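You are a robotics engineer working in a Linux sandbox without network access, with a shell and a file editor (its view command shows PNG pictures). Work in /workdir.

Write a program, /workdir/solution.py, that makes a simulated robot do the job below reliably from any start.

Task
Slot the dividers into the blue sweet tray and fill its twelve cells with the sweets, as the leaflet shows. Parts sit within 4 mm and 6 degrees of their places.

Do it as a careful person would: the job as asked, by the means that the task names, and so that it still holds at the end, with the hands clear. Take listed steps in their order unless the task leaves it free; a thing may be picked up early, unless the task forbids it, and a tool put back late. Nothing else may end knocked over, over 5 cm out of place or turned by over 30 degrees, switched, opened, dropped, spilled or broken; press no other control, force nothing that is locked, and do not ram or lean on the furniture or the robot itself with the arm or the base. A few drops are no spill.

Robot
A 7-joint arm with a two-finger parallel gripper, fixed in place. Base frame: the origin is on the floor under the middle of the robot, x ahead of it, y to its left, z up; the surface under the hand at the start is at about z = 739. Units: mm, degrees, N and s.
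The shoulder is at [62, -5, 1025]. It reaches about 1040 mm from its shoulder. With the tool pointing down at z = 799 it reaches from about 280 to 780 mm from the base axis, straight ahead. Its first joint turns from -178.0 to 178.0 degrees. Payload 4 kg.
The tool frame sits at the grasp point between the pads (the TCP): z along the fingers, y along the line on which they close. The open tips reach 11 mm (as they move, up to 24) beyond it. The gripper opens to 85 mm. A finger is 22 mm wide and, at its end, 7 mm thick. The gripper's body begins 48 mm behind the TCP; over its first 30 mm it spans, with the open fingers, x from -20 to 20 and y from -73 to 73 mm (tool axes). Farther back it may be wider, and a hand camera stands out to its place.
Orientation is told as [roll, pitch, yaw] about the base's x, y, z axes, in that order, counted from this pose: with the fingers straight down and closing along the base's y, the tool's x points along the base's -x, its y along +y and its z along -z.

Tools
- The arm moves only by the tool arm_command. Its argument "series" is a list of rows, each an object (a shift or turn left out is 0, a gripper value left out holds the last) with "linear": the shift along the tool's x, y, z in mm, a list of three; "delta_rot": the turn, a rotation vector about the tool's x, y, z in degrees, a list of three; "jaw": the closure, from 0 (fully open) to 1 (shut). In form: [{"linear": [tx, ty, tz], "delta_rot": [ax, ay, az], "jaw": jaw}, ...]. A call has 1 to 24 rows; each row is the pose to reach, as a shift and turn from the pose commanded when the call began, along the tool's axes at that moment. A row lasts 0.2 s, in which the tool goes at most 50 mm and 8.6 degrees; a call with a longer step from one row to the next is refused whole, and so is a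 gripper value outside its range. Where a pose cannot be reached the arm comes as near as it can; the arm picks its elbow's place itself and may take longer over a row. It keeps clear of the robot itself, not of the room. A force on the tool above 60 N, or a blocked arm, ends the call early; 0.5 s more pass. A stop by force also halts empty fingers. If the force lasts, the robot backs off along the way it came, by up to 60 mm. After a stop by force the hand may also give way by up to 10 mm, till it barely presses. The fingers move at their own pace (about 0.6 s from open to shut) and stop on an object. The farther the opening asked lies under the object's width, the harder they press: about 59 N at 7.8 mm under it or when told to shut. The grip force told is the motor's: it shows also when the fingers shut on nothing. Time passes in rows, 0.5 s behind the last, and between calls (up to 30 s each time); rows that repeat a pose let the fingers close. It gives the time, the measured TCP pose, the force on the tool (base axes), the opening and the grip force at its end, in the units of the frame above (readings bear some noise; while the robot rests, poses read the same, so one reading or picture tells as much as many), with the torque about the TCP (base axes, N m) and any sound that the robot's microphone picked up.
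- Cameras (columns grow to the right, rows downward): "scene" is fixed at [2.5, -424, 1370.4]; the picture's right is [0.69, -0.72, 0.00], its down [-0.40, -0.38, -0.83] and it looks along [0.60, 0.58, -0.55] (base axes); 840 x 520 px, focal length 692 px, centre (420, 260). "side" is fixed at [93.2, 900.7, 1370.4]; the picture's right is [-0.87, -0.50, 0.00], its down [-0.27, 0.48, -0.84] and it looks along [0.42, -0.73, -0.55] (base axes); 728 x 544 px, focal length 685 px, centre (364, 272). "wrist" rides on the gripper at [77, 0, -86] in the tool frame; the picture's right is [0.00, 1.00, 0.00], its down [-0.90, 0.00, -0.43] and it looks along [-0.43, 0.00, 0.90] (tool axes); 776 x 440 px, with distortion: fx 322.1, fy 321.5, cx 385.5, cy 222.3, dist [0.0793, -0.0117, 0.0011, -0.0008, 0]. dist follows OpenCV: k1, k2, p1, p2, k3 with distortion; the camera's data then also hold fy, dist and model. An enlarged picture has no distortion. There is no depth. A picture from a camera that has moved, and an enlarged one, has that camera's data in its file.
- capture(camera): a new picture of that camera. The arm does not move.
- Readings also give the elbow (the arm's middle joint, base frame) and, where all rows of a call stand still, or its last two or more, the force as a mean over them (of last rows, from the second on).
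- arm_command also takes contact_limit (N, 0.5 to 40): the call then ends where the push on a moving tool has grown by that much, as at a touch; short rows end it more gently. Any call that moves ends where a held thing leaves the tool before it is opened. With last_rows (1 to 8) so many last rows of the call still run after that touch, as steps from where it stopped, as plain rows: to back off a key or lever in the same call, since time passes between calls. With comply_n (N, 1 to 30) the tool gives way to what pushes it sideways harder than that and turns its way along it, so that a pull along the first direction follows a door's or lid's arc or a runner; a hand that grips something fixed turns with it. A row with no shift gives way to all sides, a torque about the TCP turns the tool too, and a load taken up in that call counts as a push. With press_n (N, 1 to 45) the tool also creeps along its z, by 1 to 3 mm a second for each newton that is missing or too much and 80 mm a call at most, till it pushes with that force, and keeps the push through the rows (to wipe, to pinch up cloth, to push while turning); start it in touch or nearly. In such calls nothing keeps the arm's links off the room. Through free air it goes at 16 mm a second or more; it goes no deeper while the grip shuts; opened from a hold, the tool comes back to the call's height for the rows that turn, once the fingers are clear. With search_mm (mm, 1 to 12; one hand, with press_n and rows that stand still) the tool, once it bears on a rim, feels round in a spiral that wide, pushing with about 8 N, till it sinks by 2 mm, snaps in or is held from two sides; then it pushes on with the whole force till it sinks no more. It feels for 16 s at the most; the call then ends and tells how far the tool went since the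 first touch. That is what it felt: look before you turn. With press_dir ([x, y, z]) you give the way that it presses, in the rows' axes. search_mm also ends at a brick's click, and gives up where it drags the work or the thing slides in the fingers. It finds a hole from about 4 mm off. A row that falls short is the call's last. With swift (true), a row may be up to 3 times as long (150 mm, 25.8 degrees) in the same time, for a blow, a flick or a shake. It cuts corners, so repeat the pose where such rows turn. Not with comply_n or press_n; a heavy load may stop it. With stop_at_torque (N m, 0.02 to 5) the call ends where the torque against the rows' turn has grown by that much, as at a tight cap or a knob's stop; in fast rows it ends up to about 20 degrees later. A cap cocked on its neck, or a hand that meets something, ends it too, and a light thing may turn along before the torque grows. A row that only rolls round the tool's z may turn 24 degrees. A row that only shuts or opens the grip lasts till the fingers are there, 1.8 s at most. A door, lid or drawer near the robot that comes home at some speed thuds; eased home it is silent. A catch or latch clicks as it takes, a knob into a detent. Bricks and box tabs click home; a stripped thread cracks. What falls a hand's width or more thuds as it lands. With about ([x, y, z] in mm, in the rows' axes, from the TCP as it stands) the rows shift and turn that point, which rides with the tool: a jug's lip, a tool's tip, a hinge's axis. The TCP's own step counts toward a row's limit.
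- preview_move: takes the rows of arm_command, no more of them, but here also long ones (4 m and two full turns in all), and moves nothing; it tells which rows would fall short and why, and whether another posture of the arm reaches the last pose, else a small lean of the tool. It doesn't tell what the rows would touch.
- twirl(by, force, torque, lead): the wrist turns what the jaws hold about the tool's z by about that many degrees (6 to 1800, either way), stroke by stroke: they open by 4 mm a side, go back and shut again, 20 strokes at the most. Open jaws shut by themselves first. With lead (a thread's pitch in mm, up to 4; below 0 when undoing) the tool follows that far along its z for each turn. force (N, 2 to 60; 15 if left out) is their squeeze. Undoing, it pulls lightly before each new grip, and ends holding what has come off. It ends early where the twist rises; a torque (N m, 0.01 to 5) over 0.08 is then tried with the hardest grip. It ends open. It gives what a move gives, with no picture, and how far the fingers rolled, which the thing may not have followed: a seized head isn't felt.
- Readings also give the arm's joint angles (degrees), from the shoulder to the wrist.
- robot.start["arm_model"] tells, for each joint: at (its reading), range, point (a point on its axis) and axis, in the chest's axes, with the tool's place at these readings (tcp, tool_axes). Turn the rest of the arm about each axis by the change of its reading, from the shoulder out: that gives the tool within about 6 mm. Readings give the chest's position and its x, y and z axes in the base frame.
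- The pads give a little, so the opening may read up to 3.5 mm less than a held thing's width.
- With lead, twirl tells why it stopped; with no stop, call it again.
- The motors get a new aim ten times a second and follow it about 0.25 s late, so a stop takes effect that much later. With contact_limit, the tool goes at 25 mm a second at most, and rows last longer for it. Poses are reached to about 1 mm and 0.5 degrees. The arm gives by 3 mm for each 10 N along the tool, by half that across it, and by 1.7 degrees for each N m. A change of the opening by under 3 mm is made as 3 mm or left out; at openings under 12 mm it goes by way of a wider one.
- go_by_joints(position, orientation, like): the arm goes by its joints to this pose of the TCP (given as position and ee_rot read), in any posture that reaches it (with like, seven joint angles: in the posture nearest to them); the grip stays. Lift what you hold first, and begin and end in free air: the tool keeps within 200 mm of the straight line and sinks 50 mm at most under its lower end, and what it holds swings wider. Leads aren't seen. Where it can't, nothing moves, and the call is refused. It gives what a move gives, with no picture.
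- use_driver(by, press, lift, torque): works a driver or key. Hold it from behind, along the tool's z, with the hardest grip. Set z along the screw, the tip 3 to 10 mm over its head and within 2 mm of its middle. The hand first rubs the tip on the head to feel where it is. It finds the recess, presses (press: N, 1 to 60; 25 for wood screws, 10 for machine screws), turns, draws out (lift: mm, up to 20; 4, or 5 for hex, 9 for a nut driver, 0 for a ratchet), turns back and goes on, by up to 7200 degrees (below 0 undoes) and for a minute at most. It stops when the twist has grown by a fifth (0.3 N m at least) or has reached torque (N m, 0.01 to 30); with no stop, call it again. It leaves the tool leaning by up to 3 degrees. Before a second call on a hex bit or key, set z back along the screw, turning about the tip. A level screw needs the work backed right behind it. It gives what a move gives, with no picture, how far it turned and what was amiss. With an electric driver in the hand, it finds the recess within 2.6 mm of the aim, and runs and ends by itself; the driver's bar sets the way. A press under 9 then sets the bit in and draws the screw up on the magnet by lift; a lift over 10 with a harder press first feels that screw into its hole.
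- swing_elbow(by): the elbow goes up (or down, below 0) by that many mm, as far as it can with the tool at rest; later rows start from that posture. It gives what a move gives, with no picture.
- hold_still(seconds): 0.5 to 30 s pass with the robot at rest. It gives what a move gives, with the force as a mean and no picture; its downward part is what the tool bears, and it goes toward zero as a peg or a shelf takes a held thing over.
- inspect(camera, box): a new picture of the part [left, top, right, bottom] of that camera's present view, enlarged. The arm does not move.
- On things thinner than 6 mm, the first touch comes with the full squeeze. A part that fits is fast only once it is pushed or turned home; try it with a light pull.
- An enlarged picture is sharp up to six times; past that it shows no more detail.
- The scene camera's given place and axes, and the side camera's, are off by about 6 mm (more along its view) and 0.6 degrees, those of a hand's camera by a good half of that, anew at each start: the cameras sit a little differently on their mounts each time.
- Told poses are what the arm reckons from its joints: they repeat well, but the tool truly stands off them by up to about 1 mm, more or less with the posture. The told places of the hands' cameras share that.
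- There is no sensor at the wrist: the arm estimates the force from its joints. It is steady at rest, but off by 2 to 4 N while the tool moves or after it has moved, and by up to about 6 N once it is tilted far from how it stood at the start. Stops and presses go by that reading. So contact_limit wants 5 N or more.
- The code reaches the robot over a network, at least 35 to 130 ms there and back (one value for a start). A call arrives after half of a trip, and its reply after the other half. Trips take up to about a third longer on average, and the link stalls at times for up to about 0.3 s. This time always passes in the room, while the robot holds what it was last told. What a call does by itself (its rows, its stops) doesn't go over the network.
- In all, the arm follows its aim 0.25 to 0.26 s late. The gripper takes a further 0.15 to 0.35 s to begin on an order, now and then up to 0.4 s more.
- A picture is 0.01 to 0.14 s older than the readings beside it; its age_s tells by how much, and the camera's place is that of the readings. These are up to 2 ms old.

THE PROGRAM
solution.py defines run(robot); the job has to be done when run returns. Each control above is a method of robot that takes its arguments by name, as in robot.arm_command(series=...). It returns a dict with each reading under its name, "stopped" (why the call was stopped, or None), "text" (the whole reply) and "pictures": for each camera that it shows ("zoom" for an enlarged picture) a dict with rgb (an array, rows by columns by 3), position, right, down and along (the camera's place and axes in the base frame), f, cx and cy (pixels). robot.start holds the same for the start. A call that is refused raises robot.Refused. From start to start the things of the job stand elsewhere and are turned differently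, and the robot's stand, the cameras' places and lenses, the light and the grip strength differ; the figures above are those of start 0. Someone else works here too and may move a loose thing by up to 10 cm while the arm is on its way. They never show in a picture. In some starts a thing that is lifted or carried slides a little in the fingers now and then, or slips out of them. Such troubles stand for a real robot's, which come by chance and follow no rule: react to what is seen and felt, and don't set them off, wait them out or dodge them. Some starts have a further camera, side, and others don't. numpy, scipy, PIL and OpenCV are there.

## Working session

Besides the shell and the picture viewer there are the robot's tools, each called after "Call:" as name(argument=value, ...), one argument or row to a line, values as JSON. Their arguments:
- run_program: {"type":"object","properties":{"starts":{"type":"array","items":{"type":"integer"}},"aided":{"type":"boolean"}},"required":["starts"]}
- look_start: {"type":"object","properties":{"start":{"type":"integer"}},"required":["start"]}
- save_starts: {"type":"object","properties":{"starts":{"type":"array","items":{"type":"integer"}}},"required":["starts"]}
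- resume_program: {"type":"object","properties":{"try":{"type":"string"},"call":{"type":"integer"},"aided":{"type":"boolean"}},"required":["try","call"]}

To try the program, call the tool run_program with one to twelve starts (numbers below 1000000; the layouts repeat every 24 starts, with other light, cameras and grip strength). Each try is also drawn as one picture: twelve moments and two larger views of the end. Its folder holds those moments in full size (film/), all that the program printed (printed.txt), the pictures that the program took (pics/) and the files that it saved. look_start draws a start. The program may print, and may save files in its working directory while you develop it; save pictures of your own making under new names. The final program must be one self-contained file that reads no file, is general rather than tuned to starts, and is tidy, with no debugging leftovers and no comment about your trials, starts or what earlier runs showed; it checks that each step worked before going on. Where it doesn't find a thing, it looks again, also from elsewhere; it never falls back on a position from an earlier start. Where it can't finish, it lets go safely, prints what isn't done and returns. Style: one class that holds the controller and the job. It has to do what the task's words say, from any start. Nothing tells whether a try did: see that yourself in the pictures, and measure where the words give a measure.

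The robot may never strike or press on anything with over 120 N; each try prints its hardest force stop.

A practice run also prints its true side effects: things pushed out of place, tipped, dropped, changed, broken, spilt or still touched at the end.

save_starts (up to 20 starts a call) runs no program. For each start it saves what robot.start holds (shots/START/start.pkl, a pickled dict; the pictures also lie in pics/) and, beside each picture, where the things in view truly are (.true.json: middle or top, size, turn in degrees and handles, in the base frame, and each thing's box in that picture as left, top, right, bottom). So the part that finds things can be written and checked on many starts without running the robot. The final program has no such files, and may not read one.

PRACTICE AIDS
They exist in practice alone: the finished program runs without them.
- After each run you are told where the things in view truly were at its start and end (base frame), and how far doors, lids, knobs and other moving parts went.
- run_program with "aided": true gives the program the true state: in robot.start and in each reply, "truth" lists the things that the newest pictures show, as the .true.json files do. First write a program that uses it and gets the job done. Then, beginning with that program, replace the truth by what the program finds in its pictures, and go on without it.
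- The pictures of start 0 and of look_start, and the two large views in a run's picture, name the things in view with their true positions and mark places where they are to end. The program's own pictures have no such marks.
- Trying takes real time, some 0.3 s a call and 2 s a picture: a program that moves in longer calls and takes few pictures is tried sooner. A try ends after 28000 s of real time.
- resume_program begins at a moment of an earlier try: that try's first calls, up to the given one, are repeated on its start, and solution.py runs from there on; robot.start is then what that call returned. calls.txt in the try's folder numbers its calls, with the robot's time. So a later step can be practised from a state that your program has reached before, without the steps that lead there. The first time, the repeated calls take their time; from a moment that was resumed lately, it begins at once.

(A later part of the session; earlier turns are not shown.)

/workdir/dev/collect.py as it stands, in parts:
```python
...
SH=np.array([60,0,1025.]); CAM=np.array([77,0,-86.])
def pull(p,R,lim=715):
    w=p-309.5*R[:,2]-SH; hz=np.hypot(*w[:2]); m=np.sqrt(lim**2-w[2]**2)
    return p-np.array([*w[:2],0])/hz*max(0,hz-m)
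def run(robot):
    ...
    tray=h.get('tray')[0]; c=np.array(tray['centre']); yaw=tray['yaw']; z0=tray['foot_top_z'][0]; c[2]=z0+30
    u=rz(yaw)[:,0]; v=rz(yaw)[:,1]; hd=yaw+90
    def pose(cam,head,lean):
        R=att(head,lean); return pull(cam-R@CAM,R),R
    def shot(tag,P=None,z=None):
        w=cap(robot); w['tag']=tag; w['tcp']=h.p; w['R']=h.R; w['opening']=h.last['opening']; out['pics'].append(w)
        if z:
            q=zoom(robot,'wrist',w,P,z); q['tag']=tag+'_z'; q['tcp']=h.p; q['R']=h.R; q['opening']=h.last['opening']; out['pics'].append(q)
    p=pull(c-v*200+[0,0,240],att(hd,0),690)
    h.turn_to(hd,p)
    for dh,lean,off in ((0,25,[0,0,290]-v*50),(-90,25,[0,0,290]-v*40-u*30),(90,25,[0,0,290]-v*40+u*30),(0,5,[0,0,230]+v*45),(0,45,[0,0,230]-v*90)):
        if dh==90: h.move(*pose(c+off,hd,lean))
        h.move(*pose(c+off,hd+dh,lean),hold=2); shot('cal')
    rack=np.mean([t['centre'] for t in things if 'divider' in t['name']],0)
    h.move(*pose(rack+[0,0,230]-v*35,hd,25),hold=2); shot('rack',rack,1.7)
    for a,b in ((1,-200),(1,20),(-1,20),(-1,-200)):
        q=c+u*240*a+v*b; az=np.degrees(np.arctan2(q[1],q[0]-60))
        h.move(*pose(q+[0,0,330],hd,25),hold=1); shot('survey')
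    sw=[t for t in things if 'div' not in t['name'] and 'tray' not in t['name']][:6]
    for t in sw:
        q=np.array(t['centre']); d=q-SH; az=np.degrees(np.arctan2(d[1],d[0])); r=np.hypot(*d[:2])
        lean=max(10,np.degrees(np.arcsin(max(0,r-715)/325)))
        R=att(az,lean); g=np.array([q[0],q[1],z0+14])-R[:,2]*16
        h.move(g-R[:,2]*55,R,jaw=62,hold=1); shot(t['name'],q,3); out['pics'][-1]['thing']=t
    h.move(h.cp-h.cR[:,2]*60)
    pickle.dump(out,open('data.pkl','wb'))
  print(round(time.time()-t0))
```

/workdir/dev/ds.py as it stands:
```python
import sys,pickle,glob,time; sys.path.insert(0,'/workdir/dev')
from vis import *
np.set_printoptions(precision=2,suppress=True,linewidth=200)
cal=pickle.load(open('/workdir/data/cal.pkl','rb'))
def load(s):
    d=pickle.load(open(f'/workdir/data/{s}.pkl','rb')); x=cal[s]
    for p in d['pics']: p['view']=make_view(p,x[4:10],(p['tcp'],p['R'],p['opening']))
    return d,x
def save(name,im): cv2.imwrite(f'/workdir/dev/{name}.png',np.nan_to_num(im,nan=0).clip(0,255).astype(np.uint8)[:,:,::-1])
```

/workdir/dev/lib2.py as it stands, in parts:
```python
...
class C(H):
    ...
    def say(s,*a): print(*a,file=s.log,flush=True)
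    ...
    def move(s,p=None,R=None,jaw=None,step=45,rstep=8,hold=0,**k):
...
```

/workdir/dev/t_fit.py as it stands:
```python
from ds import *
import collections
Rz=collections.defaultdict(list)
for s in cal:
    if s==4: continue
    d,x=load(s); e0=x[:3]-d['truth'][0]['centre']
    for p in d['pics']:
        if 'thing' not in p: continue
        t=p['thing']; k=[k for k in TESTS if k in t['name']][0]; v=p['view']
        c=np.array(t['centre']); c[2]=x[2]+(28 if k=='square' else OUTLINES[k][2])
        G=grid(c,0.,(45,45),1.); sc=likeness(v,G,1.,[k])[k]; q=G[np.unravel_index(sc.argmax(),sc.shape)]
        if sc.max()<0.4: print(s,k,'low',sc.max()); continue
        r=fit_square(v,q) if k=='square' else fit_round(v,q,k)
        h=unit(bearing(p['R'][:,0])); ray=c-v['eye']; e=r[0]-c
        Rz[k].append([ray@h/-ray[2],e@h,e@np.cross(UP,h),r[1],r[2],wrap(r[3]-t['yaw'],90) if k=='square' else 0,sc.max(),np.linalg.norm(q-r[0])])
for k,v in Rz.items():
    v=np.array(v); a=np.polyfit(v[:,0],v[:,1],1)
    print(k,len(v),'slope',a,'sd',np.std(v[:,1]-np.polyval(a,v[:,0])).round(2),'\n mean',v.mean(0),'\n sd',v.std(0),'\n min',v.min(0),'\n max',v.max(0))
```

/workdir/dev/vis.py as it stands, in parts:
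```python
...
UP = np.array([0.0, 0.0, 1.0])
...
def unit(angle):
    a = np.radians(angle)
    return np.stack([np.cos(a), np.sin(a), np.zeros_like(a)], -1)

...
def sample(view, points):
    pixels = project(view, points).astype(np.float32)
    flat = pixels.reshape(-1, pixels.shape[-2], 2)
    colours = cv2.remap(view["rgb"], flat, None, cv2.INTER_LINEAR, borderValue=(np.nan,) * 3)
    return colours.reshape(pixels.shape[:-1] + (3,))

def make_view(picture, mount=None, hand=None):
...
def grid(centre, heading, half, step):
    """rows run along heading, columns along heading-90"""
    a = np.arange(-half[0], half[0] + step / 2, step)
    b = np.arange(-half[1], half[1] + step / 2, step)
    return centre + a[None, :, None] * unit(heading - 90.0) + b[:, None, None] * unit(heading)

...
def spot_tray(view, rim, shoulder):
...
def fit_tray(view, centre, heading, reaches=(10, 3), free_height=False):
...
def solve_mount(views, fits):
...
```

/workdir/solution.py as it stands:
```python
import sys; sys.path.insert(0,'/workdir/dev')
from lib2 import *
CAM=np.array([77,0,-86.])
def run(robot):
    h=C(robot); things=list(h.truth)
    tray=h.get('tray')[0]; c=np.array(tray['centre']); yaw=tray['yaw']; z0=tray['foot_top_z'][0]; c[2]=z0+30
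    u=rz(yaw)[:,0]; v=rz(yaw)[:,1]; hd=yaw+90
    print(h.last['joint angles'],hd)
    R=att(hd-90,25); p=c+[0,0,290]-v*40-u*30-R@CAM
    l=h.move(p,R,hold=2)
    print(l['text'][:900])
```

View /workdir/dev/a.png

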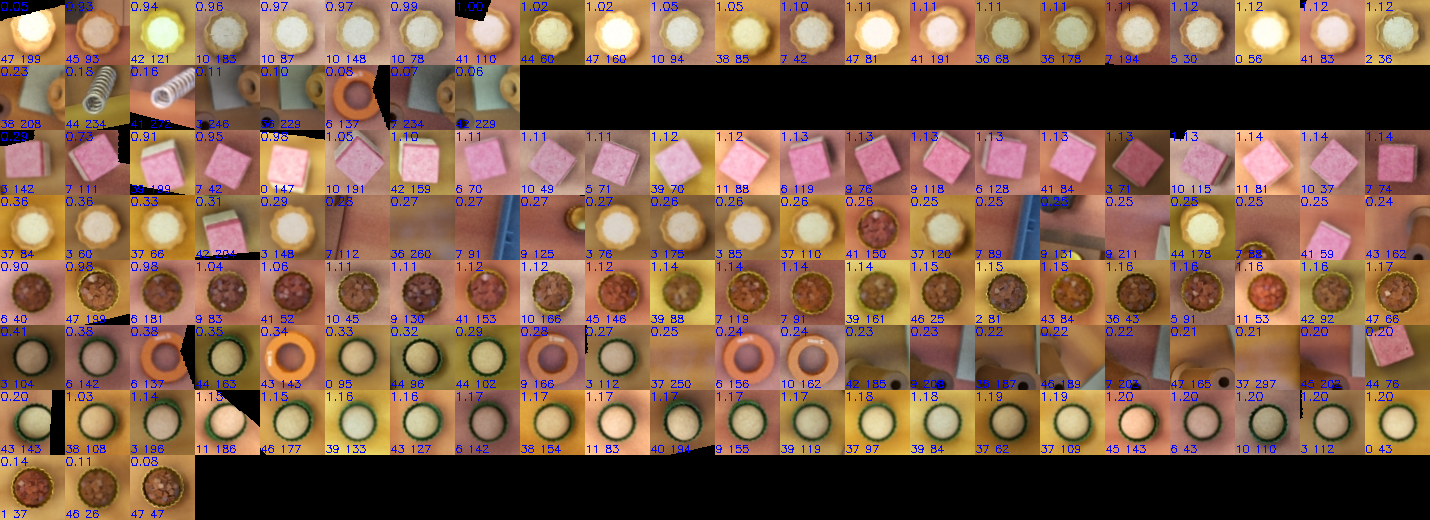

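```bash
cd /workdir/dev; sed -i 's/^OUTLINES = .*/OUTLINES = {"tart": (PALE, 15.4, 18), "ball": (BRIGHT, 15.6, 17.5), "drop": (RED, 17.5, 14.5)}/; s/^SQUARE_HALF, PINK_DEPTH = .*/SQUARE_HALF, PINK_DEPTH = 17.1, 13.0/' vis.py
cat >> vis.py <<'E'

LONG, SHORT, PLATE_HEIGHT, RACK_PITCH = 242.0, 181.0, 28.0, 29.0
RACK = (SHORT, SHORT, SHORT, LONG, LONG)

def spot_rack(view, centre, heading, slots, half=(110, 90), turns=20):
    best = (0, None, None)
    for turn in heading + np.arange(-turns, turns + 0.1, 0.8):
        points = grid(centre, turn, (half[0] + 150, half[1] + 62), 1.0)
        light = np.log(sample(view, points)[..., :2].mean(-1) + 25)
        beyond = np.where(((points[:, :1] - view["eye"]) @ unit(turn) > 0), np.roll(light, -3, 0), np.roll(light, 3, 0))
        step = np.clip(np.nan_to_num(light - beyond), -0.15, 0.15) / 0.15
        score = 0
        for slot in slots:
            n = int(RACK[slot])
            line = 2 * ndimage.uniform_filter1d(step, n, 1) - ndimage.uniform_filter1d(step, n + 50, 1) * (n + 50) / n
            score = score + np.roll(line, -int(RACK_PITCH * (slot - 2)), 0)[62:-62, 150:-150] / len(slots)
        if score.max() > best[0]:
            best = score.max(), points[62:-62, 150:-150][np.unravel_index(score.argmax(), score.shape)], turn
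    return best

def fit_divider(view, centre, direction, length, slack=8.0):
    for reach in (3.5, 1.2):
        along, across = unit(direction), unit(direction + 90.0)
        aside = (view["eye"] - centre) @ across
        sides = (-1, 1) if abs(aside) < 6 else (-np.sign(aside),)
        spots, offsets = np.arange(-length / 2 + 6, length / 2 - 5, 1.0), np.arange(-reach, reach + 0.01, 0.1)
        base = centre + spots[:, None, None] * along + offsets[:, None] * across
        light = lambda shift: np.log(sample(view, base + shift * across)[..., :2].mean(-1) + 25)
        step = sum(light(side * (1.2 - gap)) - light(side * (1.2 + gap)) for side in sides for gap in (0.3, 0.6, 0.9))
        step = ndimage.uniform_filter1d(np.nan_to_num(step), 7, 0) / (3 * len(sides))
        seen = step.max(1) > 0.04
        if seen.mean() < 0.4: return None
        found = offsets[step.argmax(1)][seen]
        x = least_squares(lambda x: x[0] + np.radians(x[1]) * spots[seen] - found, [np.median(found), 0], loss="soft_l1", f_scale=0.15)
        centre, direction = centre + x.x[0] * across, direction + x.x[1]
    support = (np.abs(x.fun) < 0.4).sum() / len(spots)
    shifts = np.arange(-slack - 5, slack + 5.01, 0.2)
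    ends = []
    for end in (-1, 1):
        base = centre + (end * length / 2 + shifts)[:, None, None] * unit(direction) + np.linspace(-0.7, 0.7, 5)[:, None] * across
        colour = lambda shift: np.log(sample(view, base + shift * across) + 25).mean(1)
        contrast = colour(0) - np.mean([colour(side * 2.8) for side in sides], 0)
        inside = np.nan_to_num(contrast[end * shifts < -slack]).mean(0)
        ends.append(-end * ndimage.gaussian_filter1d(contrast @ inside / (np.linalg.norm(inside) + 1e-6), 6.0, order=1)[25:-25] * 15)
    ends = np.nan_to_num(ends)
    k = ends.sum(0).argmax()
    return centre + shifts[25 + k] * unit(direction), direction, support, ends[:, k], (ends[1].argmax() - ends[0].argmax()) * 0.2
E
cat > t_div.py <<'E'
from ds import *
for s in cal:
    if s==4: continue
    d,x=load(s); v=[p['view'] for p in d['pics'] if p['tag']=='rack'][0]; vz=[p['view'] for p in d['pics'] if p['tag']=='rack_z'][0]
    t0=time.time(); sc,c,h=spot_rack(v,x[:3]+33*UP-200*unit(x[3]),x[3],range(5)); dt=time.time()-t0
    T=sorted([np.array(t['centre']) for t in d['truth'][1:6]],key=lambda q:q@unit(h))
    o=''
    for i in range(5):
        r=fit_divider(v,c+unit(h)*29*(i-2),h-90,RACK[i])
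        if r is None: o+=' | none'; continue
        e=r[0]-T[i]; o+=' | %4.1f %4.1f %.1f %.2f %4.1f'%((r[0]-T[2])@unit(r[1]),e@unit(h),r[2],r[3].min(),r[4])
    print(s,'%.2f %3.0f'%(sc,(c-T[2])@unit(h-90)),o)
print(dt)
E
python t_div.py
```

```text
0 0.96  -0  |  0.1  0.1 1.0 0.00 -8.2 |  0.0  0.6 1.0 0.47 -0.4 |  0.1  0.5 1.0 0.62 -0.4 | -0.1  0.3 0.9 0.57  0.0 | -0.2  0.1 0.9 0.55  0.0
1 0.98   0  | -1.4 -0.0 1.0 0.20 -1.0 | -0.2 -0.4 1.0 0.20 -0.4 | -0.3  0.3 1.0 0.33  0.0 | -0.3 -0.1 0.9 0.72 -0.2 | -0.4 -0.4 1.0 0.57  0.0
2 0.94   1  |  0.4  0.6 1.0 0.31 -0.4 |  0.2  0.7 1.0 0.49 -0.2 |  0.2  0.7 1.0 0.58 -0.4 |  0.2  0.6 0.9 0.54  0.0 |  0.4  0.5 1.0 0.67  0.2
3 1.00   1  |  0.8 -0.8 1.0 0.62 -0.2 |  0.7 -1.0 1.0 0.66 -0.2 |  0.7  0.1 1.0 0.81 -0.2 |  0.9 -0.4 0.7 0.64 -0.4 |  0.6 -0.7 0.9 0.89  0.0
5 1.00   0  | -0.1 -0.7 1.0 0.45 -0.2 | -0.2 -0.5 1.0 0.53  0.2 | -0.2  0.4 1.0 0.91  0.0 | -0.1  0.3 0.9 0.89  0.4 | -0.1  0.1 0.9 0.83  0.2
6 0.96   2  |  1.6 -1.1 1.0 0.11 -0.2 |  1.4  0.0 1.0 0.19  0.2 |  1.6 -0.5 1.0 0.32  0.2 |  1.5 -0.8 0.9 0.44  0.2 |  1.7 -0.3 0.9 0.41  0.2
7 0.96  -0  | -1.3 -1.0 1.0 0.00  7.2 | -1.0 -0.8 1.0 0.66 -0.4 | -0.9 -0.6 1.0 0.81 -0.2 | -1.0 -0.8 0.9 0.93 -0.2 | -1.1 -1.0 0.8 0.80 -0.2
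8 0.96   0  | -0.2  0.7 1.0 0.57  0.0 | -0.1  0.6 1.0 0.55  0.0 | -0.2  1.0 1.0 0.50  0.0 | -0.3  0.9 0.9 0.93  0.2 | -0.4  0.9 1.0 1.19  0.6
9 0.99   1  |  0.3  1.1 1.0 0.36  0.0 |  0.5  1.9 1.0 0.41  0.2 |  0.5  1.2 1.0 0.36  0.2 |  0.5  1.4 0.9 0.66  0.6 |  0.5  1.7 0.9 0.72  0.2
10 0.98  -1  | -0.9 -0.2 1.0 0.17  0.0 | -0.8 -0.2 1.0 0.31 -0.4 | -0.7 -0.0 1.0 0.50 -0.4 | -0.8 -0.1 0.9 0.53  0.2 | -0.7 -0.3 0.9 0.39 -0.2
11 0.98  -0  | -0.0  0.2 1.0 0.31  0.2 | -0.2  0.3 1.0 0.32  0.0 | -0.2  0.6 1.0 0.43 -0.2 | -0.3  0.5 0.9 0.49  0.0 | -0.2  1.1 0.9 0.51  0.2
36 0.99  -0  | -0.3 -0.0 1.0 0.30 -0.4 | -0.3  0.2 1.0 0.48 -0.4 | -0.3  0.1 1.0 0.70 -0.2 | -0.4  0.1 0.9 0.85 -0.2 | -0.4  0.1 1.0 0.78  0.0
37 0.97   1  |  1.0 -0.3 1.0 0.00 -8.0 |  1.2 -0.2 1.0 0.47 -0.2 |  1.2  0.1 1.0 0.45  0.0 |  1.5  0.1 0.9 0.68  0.2 |  1.3 -0.0 0.9 0.75  0.4
38 0.97  -0  | -0.7  0.1 1.0 0.48 -0.6 | -0.4  0.6 1.0 0.49 -0.4 | -0.5  0.4 1.0 0.44 -0.2 | -0.3  0.9 0.9 0.86  0.0 | -0.3  0.6 0.9 0.75  0.4
39 0.97  -0  | -1.0  0.1 1.0 0.00  7.0 | -0.8 -0.2 1.0 0.25 -0.4 | -0.6  0.6 1.0 0.48 -0.4 | -0.7 -0.2 0.9 0.71 -0.2 | -0.6  0.1 0.9 0.48 -0.2
40 1.00  -0  | -0.3 -0.6 1.0 0.47 -0.4 | -0.3 -0.7 1.0 0.50 -0.4 | -0.2  0.4 1.0 0.75 -0.4 | -0.2  0.5 0.9 0.84 -0.4 | -0.3  0.3 0.9 0.69 -0.2
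41 0.98  -0  | -0.6  0.4 1.0 0.48 -0.4 | -0.8  0.2 1.0 0.47 -0.6 | -0.7  0.5 1.0 0.44 -0.6 | -0.8  0.7 0.9 0.69 -0.6 | -0.7 -0.1 0.8 0.73 -0.4
42 0.98   1  |  0.0 -0.8 1.0 0.34  0.0 | -0.3 -0.6 1.0 0.50 -0.2 | -0.2 -0.7 1.0 0.66  0.0 | -0.2 -0.7 0.9 0.70  0.2 | -0.2  0.2 0.9 0.73  0.2
43 0.95   0  |  0.2  0.3 0.7 0.00 -8.0 |  0.0  0.7 1.0 0.36 -0.6 |  0.2  0.4 1.0 0.62 -0.6 |  0.2  0.2 0.9 0.73 -0.2 |  0.3 -0.1 0.9 0.64 -0.2
44 0.97  -0  |  0.3 -0.6 1.0 0.67 -0.4 |  0.3 -0.3 1.0 0.87 -0.4 |  0.3 -0.0 1.0 1.04 -0.2 |  0.2  0.1 0.9 1.06 -0.2 |  0.2 -0.1 0.9 0.97 -0.2
45 0.96  -1  | -1.3  0.6 1.0 0.00  8.2 | -1.2  0.8 1.0 0.35 -0.4 | -0.9  0.4 1.0 0.33 -0.4 | -1.2  0.1 0.9 0.66 -0.4 | -1.2  0.8 0.9 0.60 -0.6
46 0.97   0  | -0.1 -0.2 1.0 0.00 -8.0 |  0.1  0.5 1.0 0.37  0.0 | -0.1  0.6 1.0 0.57  0.0 | -0.1  0.8 0.9 0.79  0.4 |  0.1  0.5 0.9 0.75  0.6
47 0.99   0  | -0.3 -0.4 1.0 0.59 -0.2 | -0.3  0.0 1.0 0.71 -0.2 | -0.3 -0.2 1.0 0.65  0.0 | -0.2  0.3 0.9 0.93  0.0 | -0.2 -0.3 0.9 0.90  0.0
0.764117956161499
```

```bash
cd /workdir/dev; sed "s/for p in d\['pics'\]:/for p0,p in zip(d['pics'],d['pics'][1:]):/; s/v=p\['view'\]/v=p0['view']/" t_fit.py > t.py; python t.py
cd ..; python - <<'E'
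s=open('dev/collect.py').read()
a=s.index("    p=pull(c-v*200"); b=s.index("    for dh,lean,off")
s=s[:a]+'''    az=np.degrees(np.arctan2(c[1],c[0]-60)); p=SH+rz(az)[:,0]*430+[0,0,20]
    try:
        h.last=robot.go_by_joints(position=list(p),orientation=list(Rot.from_matrix(att(az,0)@R0).as_euler('xyz',degrees=True)),like=[az,15,0,90,0,75,0])
        h.say(h.last['text']); h.cp=h.p; h.cR=h.R
    except robot.Refused as e: h.say('REFUSED',e); return
    r=robot.preview_move(series=[{'linear':[100,0,0]},{'linear':[500,0,0]},{'linear':[0,0,0]}]); h.say(r)
    r=robot.preview_move(series=[{'linear':[100,0,0]}]); h.say(r)
'''+s[b:]
a=s.index("    for a,b in ((1,-200)"); b=s.index("    pickle.dump")
s=s[:a]+'''    for a,b,l in ((1,-190,25),(1,0,38),(-1,0,38),(-1,-190,25)):
        p,R=pose(c+u*250*a+v*b+[0,0,330],hd,l); p=pull(p,R,690)
        for off in (-u*a*55,0,v*(55 if b else -55)):
            h.move(p+off,R,hold=1); shot('survey')
'''+s[b:]
open('solution.py','w').write(s)
E
```

```text
10 tart low 0.0
45 square low 0.07520537
45 ball low 0.0
tart 45 slope [ 0.05 -0.04] sd 0.63 
 mean [-0.14 -0.04 -0.11 15.57  0.1   0.    1.15  0.57] 
 sd [0.2  0.63 0.74 0.09 0.01 0.   0.03 0.31] 
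 min [-0.33 -1.55 -1.74 15.45  0.1   0.    1.07  0.09] 
 max [ 0.43  1.26  1.68 15.78  0.13  0.    1.21  1.48]
drop 23 slope [-1.65 -0.14] sd 0.74 
 mean [-0.16  0.13 -0.02 17.82  0.3   0.    1.22  0.79] 
 sd [0.19 0.81 0.45 0.27 0.12 0.   0.06 0.49] 
 min [-0.31 -1.59 -1.3  17.45  0.14  0.    1.09  0.15] 
 max [ 0.4   1.7   0.81 18.32  0.55  0.    1.31  1.94]
square 45 slope [-0.71 -0.07] sd 0.61 
 mean [-0.23  0.09 -0.15 17.25  0.26  0.09  1.25  2.8 ] 
 sd [0.15 0.62 0.65 0.24 0.14 0.33 0.1  1.07] 
 min [-0.35 -0.98 -1.53 16.57  0.03 -0.55  1.03  1.05] 
 max [ 0.17  1.75  1.62 17.97  0.49  0.71  1.5   5.13]
ball 22 slope [-0.04  0.4 ] sd 0.59 
 mean [-0.18  0.41 -0.09 15.83  0.15  0.    1.25  0.41] 
 sd [0.18 0.59 0.76 0.18 0.09 0.   0.02 0.19] 
 min [-0.32 -0.73 -1.67 15.42  0.06  0.    1.19  0.1 ] 
 max [ 0.4   1.22  1.59 16.16  0.45  0.    1.28  0.78]
```

Call:
run_program(
  starts=[4,8,14,7],
  aided=true,
)

```text
start 4: the program ran to its end; ended at 46 s after 41 calls; force stops 0; side effects: none; picture: runs/012_start4/film.png
truly, at the start (base frame, mm): blue sweet tray middle [654.0, 291.0, 749.0], turned -62.0 degrees; long divider middle [500.0, 222.0, 753.0], turned -56.0 degrees; long divider middle [524.0, 238.0, 753.0], turned -56.0 degrees; short divider middle [427.0, 173.0, 753.0], turned -56.0 degrees; short divider middle [452.0, 190.0, 753.0], turned -56.0 degrees; short divider middle [476.0, 206.0, 753.0], turned -56.0 degrees; coconut tart middle [383.0, 497.0, 745.0], turned -155.0 degrees; coconut drop middle [559.0, 559.0, 748.0], turned 78.0 degrees; pink coconut square middle [579.0, 458.0, 748.0], turned -64.0 degrees; coconut tart middle [453.0, 539.0, 745.0], turned -12.0 degrees; pink coconut square middle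 [360.0, 366.0, 748.0], turned -93.0 degrees; tamarind ball middle [410.0, 422.0, 749.0], turned 114.0 degrees; tamarind ball middle [504.0, 64.0, 749.0], turned -79.0 degrees; pink coconut square middle [785.0, 113.0, 748.0], turned -154.0 degrees; coconut tart middle [861.0, 255.0, 745.0], turned 66.0 degrees; pink coconut square middle [669.0, 7.0, 748.0], turned 104.0 degrees
truly, at the end (base frame, mm): blue sweet tray middle [654.0, 291.0, 749.0], turned -62.0 degrees; long divider middle [500.0, 222.0, 753.0], turned -56.0 degrees; long divider middle [524.0, 238.0, 753.0], turned -56.0 degrees; short divider middle [427.0, 173.0, 753.0], turned -56.0 degrees; short divider middle [452.0, 190.0, 753.0], turned -56.0 degrees; short divider middle [476.0, 206.0, 753.0], turned -56.0 degrees; coconut tart middle [383.0, 497.0, 745.0], turned -155.0 degrees; coconut drop middle [559.0, 559.0, 748.0], turned 78.0 degrees; pink coconut square middle [579.0, 458.0, 748.0], turned -64.0 degrees; coconut tart middle [453.0, 539.0, 745.0], turned -12.0 degrees; pink coconut square middle [360.0, 366.0, 748.0], turned -93.0 degrees; tamarind ball middle [410.0, 422.0, 749.0], turned 114.0 degrees; tamarind ball middle [504.0, 64.0, 749.0], turned -79.0 degrees; pink coconut square middle [785.0, 113.0, 748.0], turned -154.0 degrees; coconut tart middle [861.0, 255.0, 745.0], turned 66.0 degrees; pink coconut square middle [669.0, 7.0, 748.0], turned 104.0 degrees
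35

start 8: the program ran to its end; ended at 46 s after 41 calls; force stops 0; side effects: none; picture: runs/012_start8/film.png
truly, at the start (base frame, mm): blue sweet tray middle [714.0, 24.0, 764.0], turned -102.0 degrees; long divider middle [548.0, 40.0, 768.0], turned -92.0 degrees; long divider middle [577.0, 39.0, 768.0], turned -92.0 degrees; short divider middle [461.0, 43.0, 768.0], turned -92.0 degrees; short divider middle [490.0, 42.0, 768.0], turned -92.0 degrees; short divider middle [519.0, 41.0, 768.0], turned -92.0 degrees; coconut tart middle [827.0, 251.0, 760.0], turned 96.0 degrees; coconut drop middle [472.0, 205.0, 763.0], turned 20.0 degrees; pink coconut square middle [740.0, 222.0, 763.0], turned -9.0 degrees; coconut tart middle [753.0, 296.0, 760.0], turned -7.0 degrees; pink coconut square middle [592.0, 210.0, 763.0], turned 179.0 degrees; tamarind ball middle [668.0, 225.0, 764.0], turned -113.0 degrees; tamarind ball middle [761.0, -164.0, 764.0], turned 77.0 degrees; pink coconut square middle [568.0, -140.0, 763.0], turned -7.0 degrees; coconut tart middle [547.0, -200.0, 760.0], turned 171.0 degrees; pink coconut square middle [822.0, -199.0, 763.0], turned 38.0 degrees
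truly, at the end (base frame, mm): blue sweet tray middle [714.0, 24.0, 764.0], turned -102.0 degrees; long divider middle [548.0, 40.0, 768.0], turned -92.0 degrees; long divider middle [577.0, 39.0, 768.0], turned -92.0 degrees; short divider middle [461.0, 43.0, 768.0], turned -92.0 degrees; short divider middle [490.0, 42.0, 768.0], turned -92.0 degrees; short divider middle [519.0, 41.0, 768.0], turned -92.0 degrees; coconut tart middle [827.0, 251.0, 760.0], turned 96.0 degrees; coconut drop middle [472.0, 205.0, 763.0], turned 20.0 degrees; pink coconut square middle [740.0, 222.0, 763.0], turned -9.0 degrees; coconut tart middle [753.0, 296.0, 760.0], turned -7.0 degrees; pink coconut square middle [592.0, 210.0, 763.0], turned 179.0 degrees; tamarind ball middle [668.0, 225.0, 764.0], turned -113.0 degrees; tamarind ball middle [761.0, -164.0, 764.0], turned 77.0 degrees; pink coconut square middle [568.0, -140.0, 763.0], turned -7.0 degrees; coconut tart middle [547.0, -200.0, 760.0], turned 171.0 degrees; pink coconut square middle [822.0, -199.0, 763.0], turned 38.0 degrees
34

start 14: the program ran to its end; ended at 50 s after 41 calls; force stops 0; side effects: none; picture: runs/012_start14/film.png
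truly, at the start (base frame, mm): blue sweet tray middle [626.0, 393.0, 745.0], turned -74.0 degrees; long divider middle [435.0, 387.0, 749.0], turned -73.0 degrees; long divider middle [463.0, 395.0, 749.0], turned -73.0 degrees; short divider middle [352.0, 362.0, 749.0], turned -73.0 degrees; short divider middle [380.0, 370.0, 749.0], turned -73.0 degrees; short divider middle [408.0, 378.0, 749.0], turned -73.0 degrees; coconut tart middle [424.0, 635.0, 741.0], turned 43.0 degrees; coconut drop middle [354.0, 606.0, 744.0], turned -91.0 degrees; pink coconut square middle [411.0, 548.0, 744.0], turned 11.0 degrees; coconut tart middle [622.0, 678.0, 741.0], turned 86.0 degrees; pink coconut square middle [553.0, 577.0, 744.0], turned 48.0 degrees; tamarind ball middle [631.0, 761.0, 745.0], turned 102.0 degrees; tamarind ball middle [524.0, 213.0, 745.0], turned 29.0 degrees; pink coconut square middle [518.0, 118.0, 744.0], turned 170.0 degrees; coconut tart middle [431.0, 160.0, 741.0], turned -20.0 degrees; pink coconut square middle [544.0, 44.0, 744.0], turned 152.0 degrees
truly, at the end (base frame, mm): blue sweet tray middle [626.0, 393.0, 745.0], turned -74.0 degrees; long divider middle [435.0, 387.0, 749.0], turned -73.0 degrees; long divider middle [463.0, 395.0, 749.0], turned -73.0 degrees; short divider middle [352.0, 362.0, 749.0], turned -73.0 degrees; short divider middle [380.0, 370.0, 749.0], turned -73.0 degrees; short divider middle [408.0, 378.0, 749.0], turned -73.0 degrees; coconut tart middle [424.0, 635.0, 741.0], turned 43.0 degrees; coconut drop middle [354.0, 606.0, 744.0], turned -91.0 degrees; pink coconut square middle [411.0, 548.0, 744.0], turned 11.0 degrees; coconut tart middle [622.0, 678.0, 741.0], turned 86.0 degrees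; pink coconut square middle [553.0, 577.0, 744.0], turned 48.0 degrees; tamarind ball middle [631.0, 761.0, 745.0], turned 102.0 degrees; tamarind ball middle [524.0, 213.0, 745.0], turned 29.0 degrees; pink coconut square middle [518.0, 118.0, 744.0], turned 170.0 degrees; coconut tart middle [431.0, 160.0, 741.0], turned -20.0 degrees; pink coconut square middle [544.0, 44.0, 744.0], turned 152.0 degrees
36

start 7: the program ran to its end; ended at 46 s after 41 calls; force stops 0; side effects: none; picture: runs/012_start7/film.png
truly, at the start (base frame, mm): blue sweet tray middle [689.0, 327.0, 753.0], turned -80.0 degrees; long divider middle [526.0, 297.0, 757.0], turned -68.0 degrees; long divider middle [553.0, 308.0, 757.0], turned -68.0 degrees; short divider middle [445.0, 265.0, 757.0], turned -68.0 degrees; short divider middle [472.0, 276.0, 757.0], turned -68.0 degrees; short divider middle [499.0, 286.0, 757.0], turned -68.0 degrees; coconut tart middle [451.0, 540.0, 749.0], turned -59.0 degrees; coconut drop middle [564.0, 509.0, 752.0], turned 48.0 degrees; pink coconut square middle [428.0, 421.0, 752.0], turned -121.0 degrees; coconut tart middle [842.0, 544.0, 749.0], turned 42.0 degrees; pink coconut square middle [648.0, 589.0, 752.0], turned 26.0 degrees; tamarind ball middle [672.0, 528.0, 753.0], turned -66.0 degrees; tamarind ball middle [616.0, 77.0, 753.0], turned 112.0 degrees; pink coconut square middle [785.0, 159.0, 752.0], turned -88.0 degrees; coconut tart middle [531.0, 100.0, 749.0], turned 177.0 degrees; pink coconut square middle [732.0, 54.0, 752.0], turned -68.0 degrees
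truly, at the end (base frame, mm): blue sweet tray middle [689.0, 327.0, 753.0], turned -80.0 degrees; long divider middle [526.0, 297.0, 757.0], turned -68.0 degrees; long divider middle [553.0, 308.0, 757.0], turned -68.0 degrees; short divider middle [445.0, 265.0, 757.0], turned -68.0 degrees; short divider middle [472.0, 276.0, 757.0], turned -68.0 degrees; short divider middle [499.0, 286.0, 757.0], turned -68.0 degrees; coconut tart middle [451.0, 540.0, 749.0], turned -59.0 degrees; coconut drop middle [564.0, 509.0, 752.0], turned 48.0 degrees; pink coconut square middle [428.0, 421.0, 752.0], turned -121.0 degrees; coconut tart middle [842.0, 544.0, 749.0], turned 42.0 degrees; pink coconut square middle [648.0, 589.0, 752.0], turned 26.0 degrees; tamarind ball middle [672.0, 528.0, 753.0], turned -66.0 degrees; tamarind ball middle [616.0, 77.0, 753.0], turned 112.0 degrees; pink coconut square middle [785.0, 159.0, 752.0], turned -88.0 degrees; coconut tart middle [531.0, 100.0, 749.0], turned 177.0 degrees; pink coconut square middle [732.0, 54.0, 752.0], turned -68.0 degrees
35
```

```bash
cd /workdir; head -14 runs/012_start4/log.txt | cut -c1-900; grep -h "joint angles" runs/012_*/log.txt | cut -c1-100; tail -qn1 runs/012_*/log.txt; for s in 4 8 14 7; do cp runs/012_start$s/data.pkl data/st$s.pkl; done
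cd dev; cat >> vis.py <<'E'

def relief(views, table, heading):
    """Points of all that stands on the table, from views taken at one height."""
    eye = views[0]["eye"]
    lift = eye[2] - table
    points = grid(eye - lift * UP + 80 * unit(heading), heading, (330, 330), 1.3)
    def detail(view):
        image = np.log(sample(view, points) + 25)
        return cv2.GaussianBlur(image, (3, 3), 0.7) - cv2.GaussianBlur(image, (9, 9), 2.5)
    first, others = detail(views[0]), [detail(view) for view in views[1:]]
    power = lambda a, b: cv2.blur(np.nan_to_num(np.einsum("ijk,ijk->ij", a, b)), (9, 9))
    own = power(first, first)
    ratios = np.arange(-0.75, 2.0, 0.02)
    best, found = np.zeros(own.shape), np.zeros(own.shape)
    for ratio in ratios:
        match = 1.0
        for view, image in zip(views[1:], others):
            base = (view["eye"] - eye) * ratio / 1.3
            shift = np.float32([[1, 0, base @ unit(heading - 90.0)], [0, 1, base @ unit(heading)]])
            moved = cv2.warpAffine(image, shift, own.shape[::-1])
            match = np.minimum(match, 2 * power(first, moved) / (own + power(moved, moved) + 1e-4))
        found = np.where(match > best, ratio, found)
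        best = np.maximum(best, match)
    height = lift * found / (1 + found)
    good = (best > 0.75) & (np.linalg.norm(first, axis=-1) > 0.09) & (height > -25)
    cloud = points[good] + (eye - points[good]) * (height[good] / lift)[:, None]
    return cloud
E
cat > t_rel.py <<'E'
from ds import *
from scipy.spatial import cKDTree
SH=np.array([60,0,1025.]); ims=[]
for s in (4,7):
    d=pickle.load(open(f'/workdir/data/st{s}.pkl','rb'))
    V=[make_view(p,None,(p['tcp'],p['R'],p['opening'])) for p in d['pics'] if p['tag']=='cal']
    r,m=spot_tray(V[0],769,SH); f0=fit_tray(V[0],r[0]-[0,0,30],r[1],(14,4),True)
    x=solve_mount(V,[fit_tray(v,f0[0],f0[1],(14,3),True) for v in V])
    V=[make_view(p,x[4:10],(p['tcp'],p['R'],p['opening'])) for p in d['pics'] if p['tag']=='survey']
    t0=time.time(); C=np.vstack([relief([V[i+1],V[i],V[i+2]],x[2],x[3]) for i in range(0,12,3)]); print(len(C),time.time()-t0)
    n=cKDTree(C).query_ball_point(C,10,return_length=True); C=C[n>=25]; print(len(C))
    im=np.zeros((480,1000,3),np.uint8); C=C[np.argsort(C[:,2])]-x[:3]
    col=cv2.applyColorMap(np.clip(C[:,2]*1.3+30,0,255).astype(np.uint8),cv2.COLORMAP_TURBO)[:,0,::-1]
    i=(240-C@unit(x[3])/1.5).astype(int).clip(0,479); j=(500+C@unit(x[3]-90)/1.5).astype(int).clip(0,999); im[i,j]=col; ims.append(im)
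save('a',np.vstack(ims))
E
python t_rel.py
```

```text
time_s: 7.8
position: [446.3, 189.0, 1044.9]
ee_rot: [0.1, 0.1, -153.7]
ft_force: [-1.8, -0.5, -0.5]
ft_torque: [0.5, -0.07, 0.01]
opening: 85.2
grasp_force: 0.1
joint angles: [28.3, 17.0, 3.2, 86.3, -0.9, 76.6, 1.3]
elbow: [171.1, 54.1, 1427.0]
chest position: [0.2, 0.1, 1024.7]
chest axes: [[1.0, 0.0, 0.0], [0.0, 1.0, 0.0], [0.0, 0.0, 1.0]]
{'stopped': None, 'text': 'would fall short: row 2, 3 (row 2: joint 4, 6 at its end (1 is at the shoulder); short by 273.0 mm and 0.0 degrees; another posture of the arm reaches the last pose)', 'would fall short': 'row 2, 3 (row 2: joint 4, 6 at its end (1 is at the shoulder); short by 273.0 mm and 0.0 degrees; another posture of the arm reaches the last pose)', 'truth': [{'name': 'blue sweet tray', 'centre': [654.0, 291.0, 749.0], 'size': [250.0, 189.0, 30.0], 'yaw': -62.0, 'tilt': 0, 'foot_top_z': [734.0, 764.0]}, {'name': 'long divider', 'centre': [500.0, 222.0, 753.0], 'size': [242.0, 2.0, 28.0], 'yaw': -56.0, 'tilt': 0, 'foot_top_z': [739.0, 767.0]}, {'name': 'long divider', 'centre': [524.0, 238.0, 753.0], 'size': [242.0, 2.0, 28.0], 'yaw': -56.0, 'tilt': 0, 'foot_top_z': [739.0, 767.0]}, {'name': 'short divider', 'centre': [427.0, 173.0, 753.0], 'size': [181.0, 2.0, 28.0], 'yaw':
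{'stopped': None, 'text': 'every row is in reach', 'every row is in reach': '', 'truth': [{'name': 'blue sweet tray', 'centre': [654.0, 291.0, 749.0], 'size': [250.0, 189.0, 30.0], 'yaw': -62.0, 'tilt': 0, 'foot_top_z': [734.0, 764.0]}, {'name': 'long divider', 'centre': [500.0, 222.0, 753.0], 'size': [242.0, 2.0, 28.0], 'yaw': -56.0, 'tilt': 0, 'foot_top_z': [739.0, 767.0]}, {'name': 'long divider', 'centre': [524.0, 238.0, 753.0], 'size': [242.0, 2.0, 28.0], 'yaw': -56.0, 'tilt': 0, 'foot_top_z': [739.0, 767.0]}, {'name': 'short divider', 'centre': [427.0, 173.0, 753.0], 'size': [181.0, 2.0, 28.0], 'yaw': -56.0, 'tilt': 0, 'foot_top_z': [739.0, 767.0]}, {'name': 'short divider', 'centre': [452.0, 190.0, 753.0], 'size': [181.0, 2.0, 28.0], 'yaw': -56.0, 'tilt': 0, 'foot_top_z': [739.0, 767.0]}, {'name': 'short divider', 'centre': [476.0, 206.0, 753.0], 'size': [181.0, 2.0, 28.0], 'yaw':
  t 9.7 [579.5, 251.2, 943.7] e [-0.8 -0.6  0.2] [-0.06  0.31 -0.06] F [-0.3, -1.2, -1.6] op 85.2 0.1 j4 97.7 
joint angles: [35.4, 17.2, 1.2, 86.1, -0.4, 76.8, 0.8]
joint angles: [28.3, 17.0, 3.2, 86.3, -0.9, 76.6, 1.3]
joint angles: [28.3, 17.2, 1.3, 86.0, -0.2, 76.9, 0.5]
joint angles: [3.2, 17.1, 1.6, 86.2, -0.4, 76.7, 0.3]
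  t 49.6 [395.8, 586.9, 978.9] e [ 0.6  0.  -0.6] [ 0.06 -0.19  0.  ] F [-0.9, -2.5, -1.5] op 85.3 0.1 j4 62.8 
  t 45.8 [388.7, 432.9, 984.1] e [0.8 0.2 0.6] [-0.17  0.13 -0.14] F [-0.8, 1.0, -2.0] op 85.2 0.0 j4 97.7 
  t 45.6 [479.9, 543.6, 988.6] e [ 0.2 -0.4  1.1] [0.09 0.02 0.04] F [0.3, -0.8, -1.4] op 85.1 0.1 j4 59.1 
  t 45.5 [599.8, 303.5, 999.2] e [-1.4 -0.1  0.7] [0.22 0.16 0.18] F [0.1, 1.9, 0.0] op 85.0 0.1 j4 76.5 
57346 7.101766109466553
55936
59743 6.2736053466796875
58344
```

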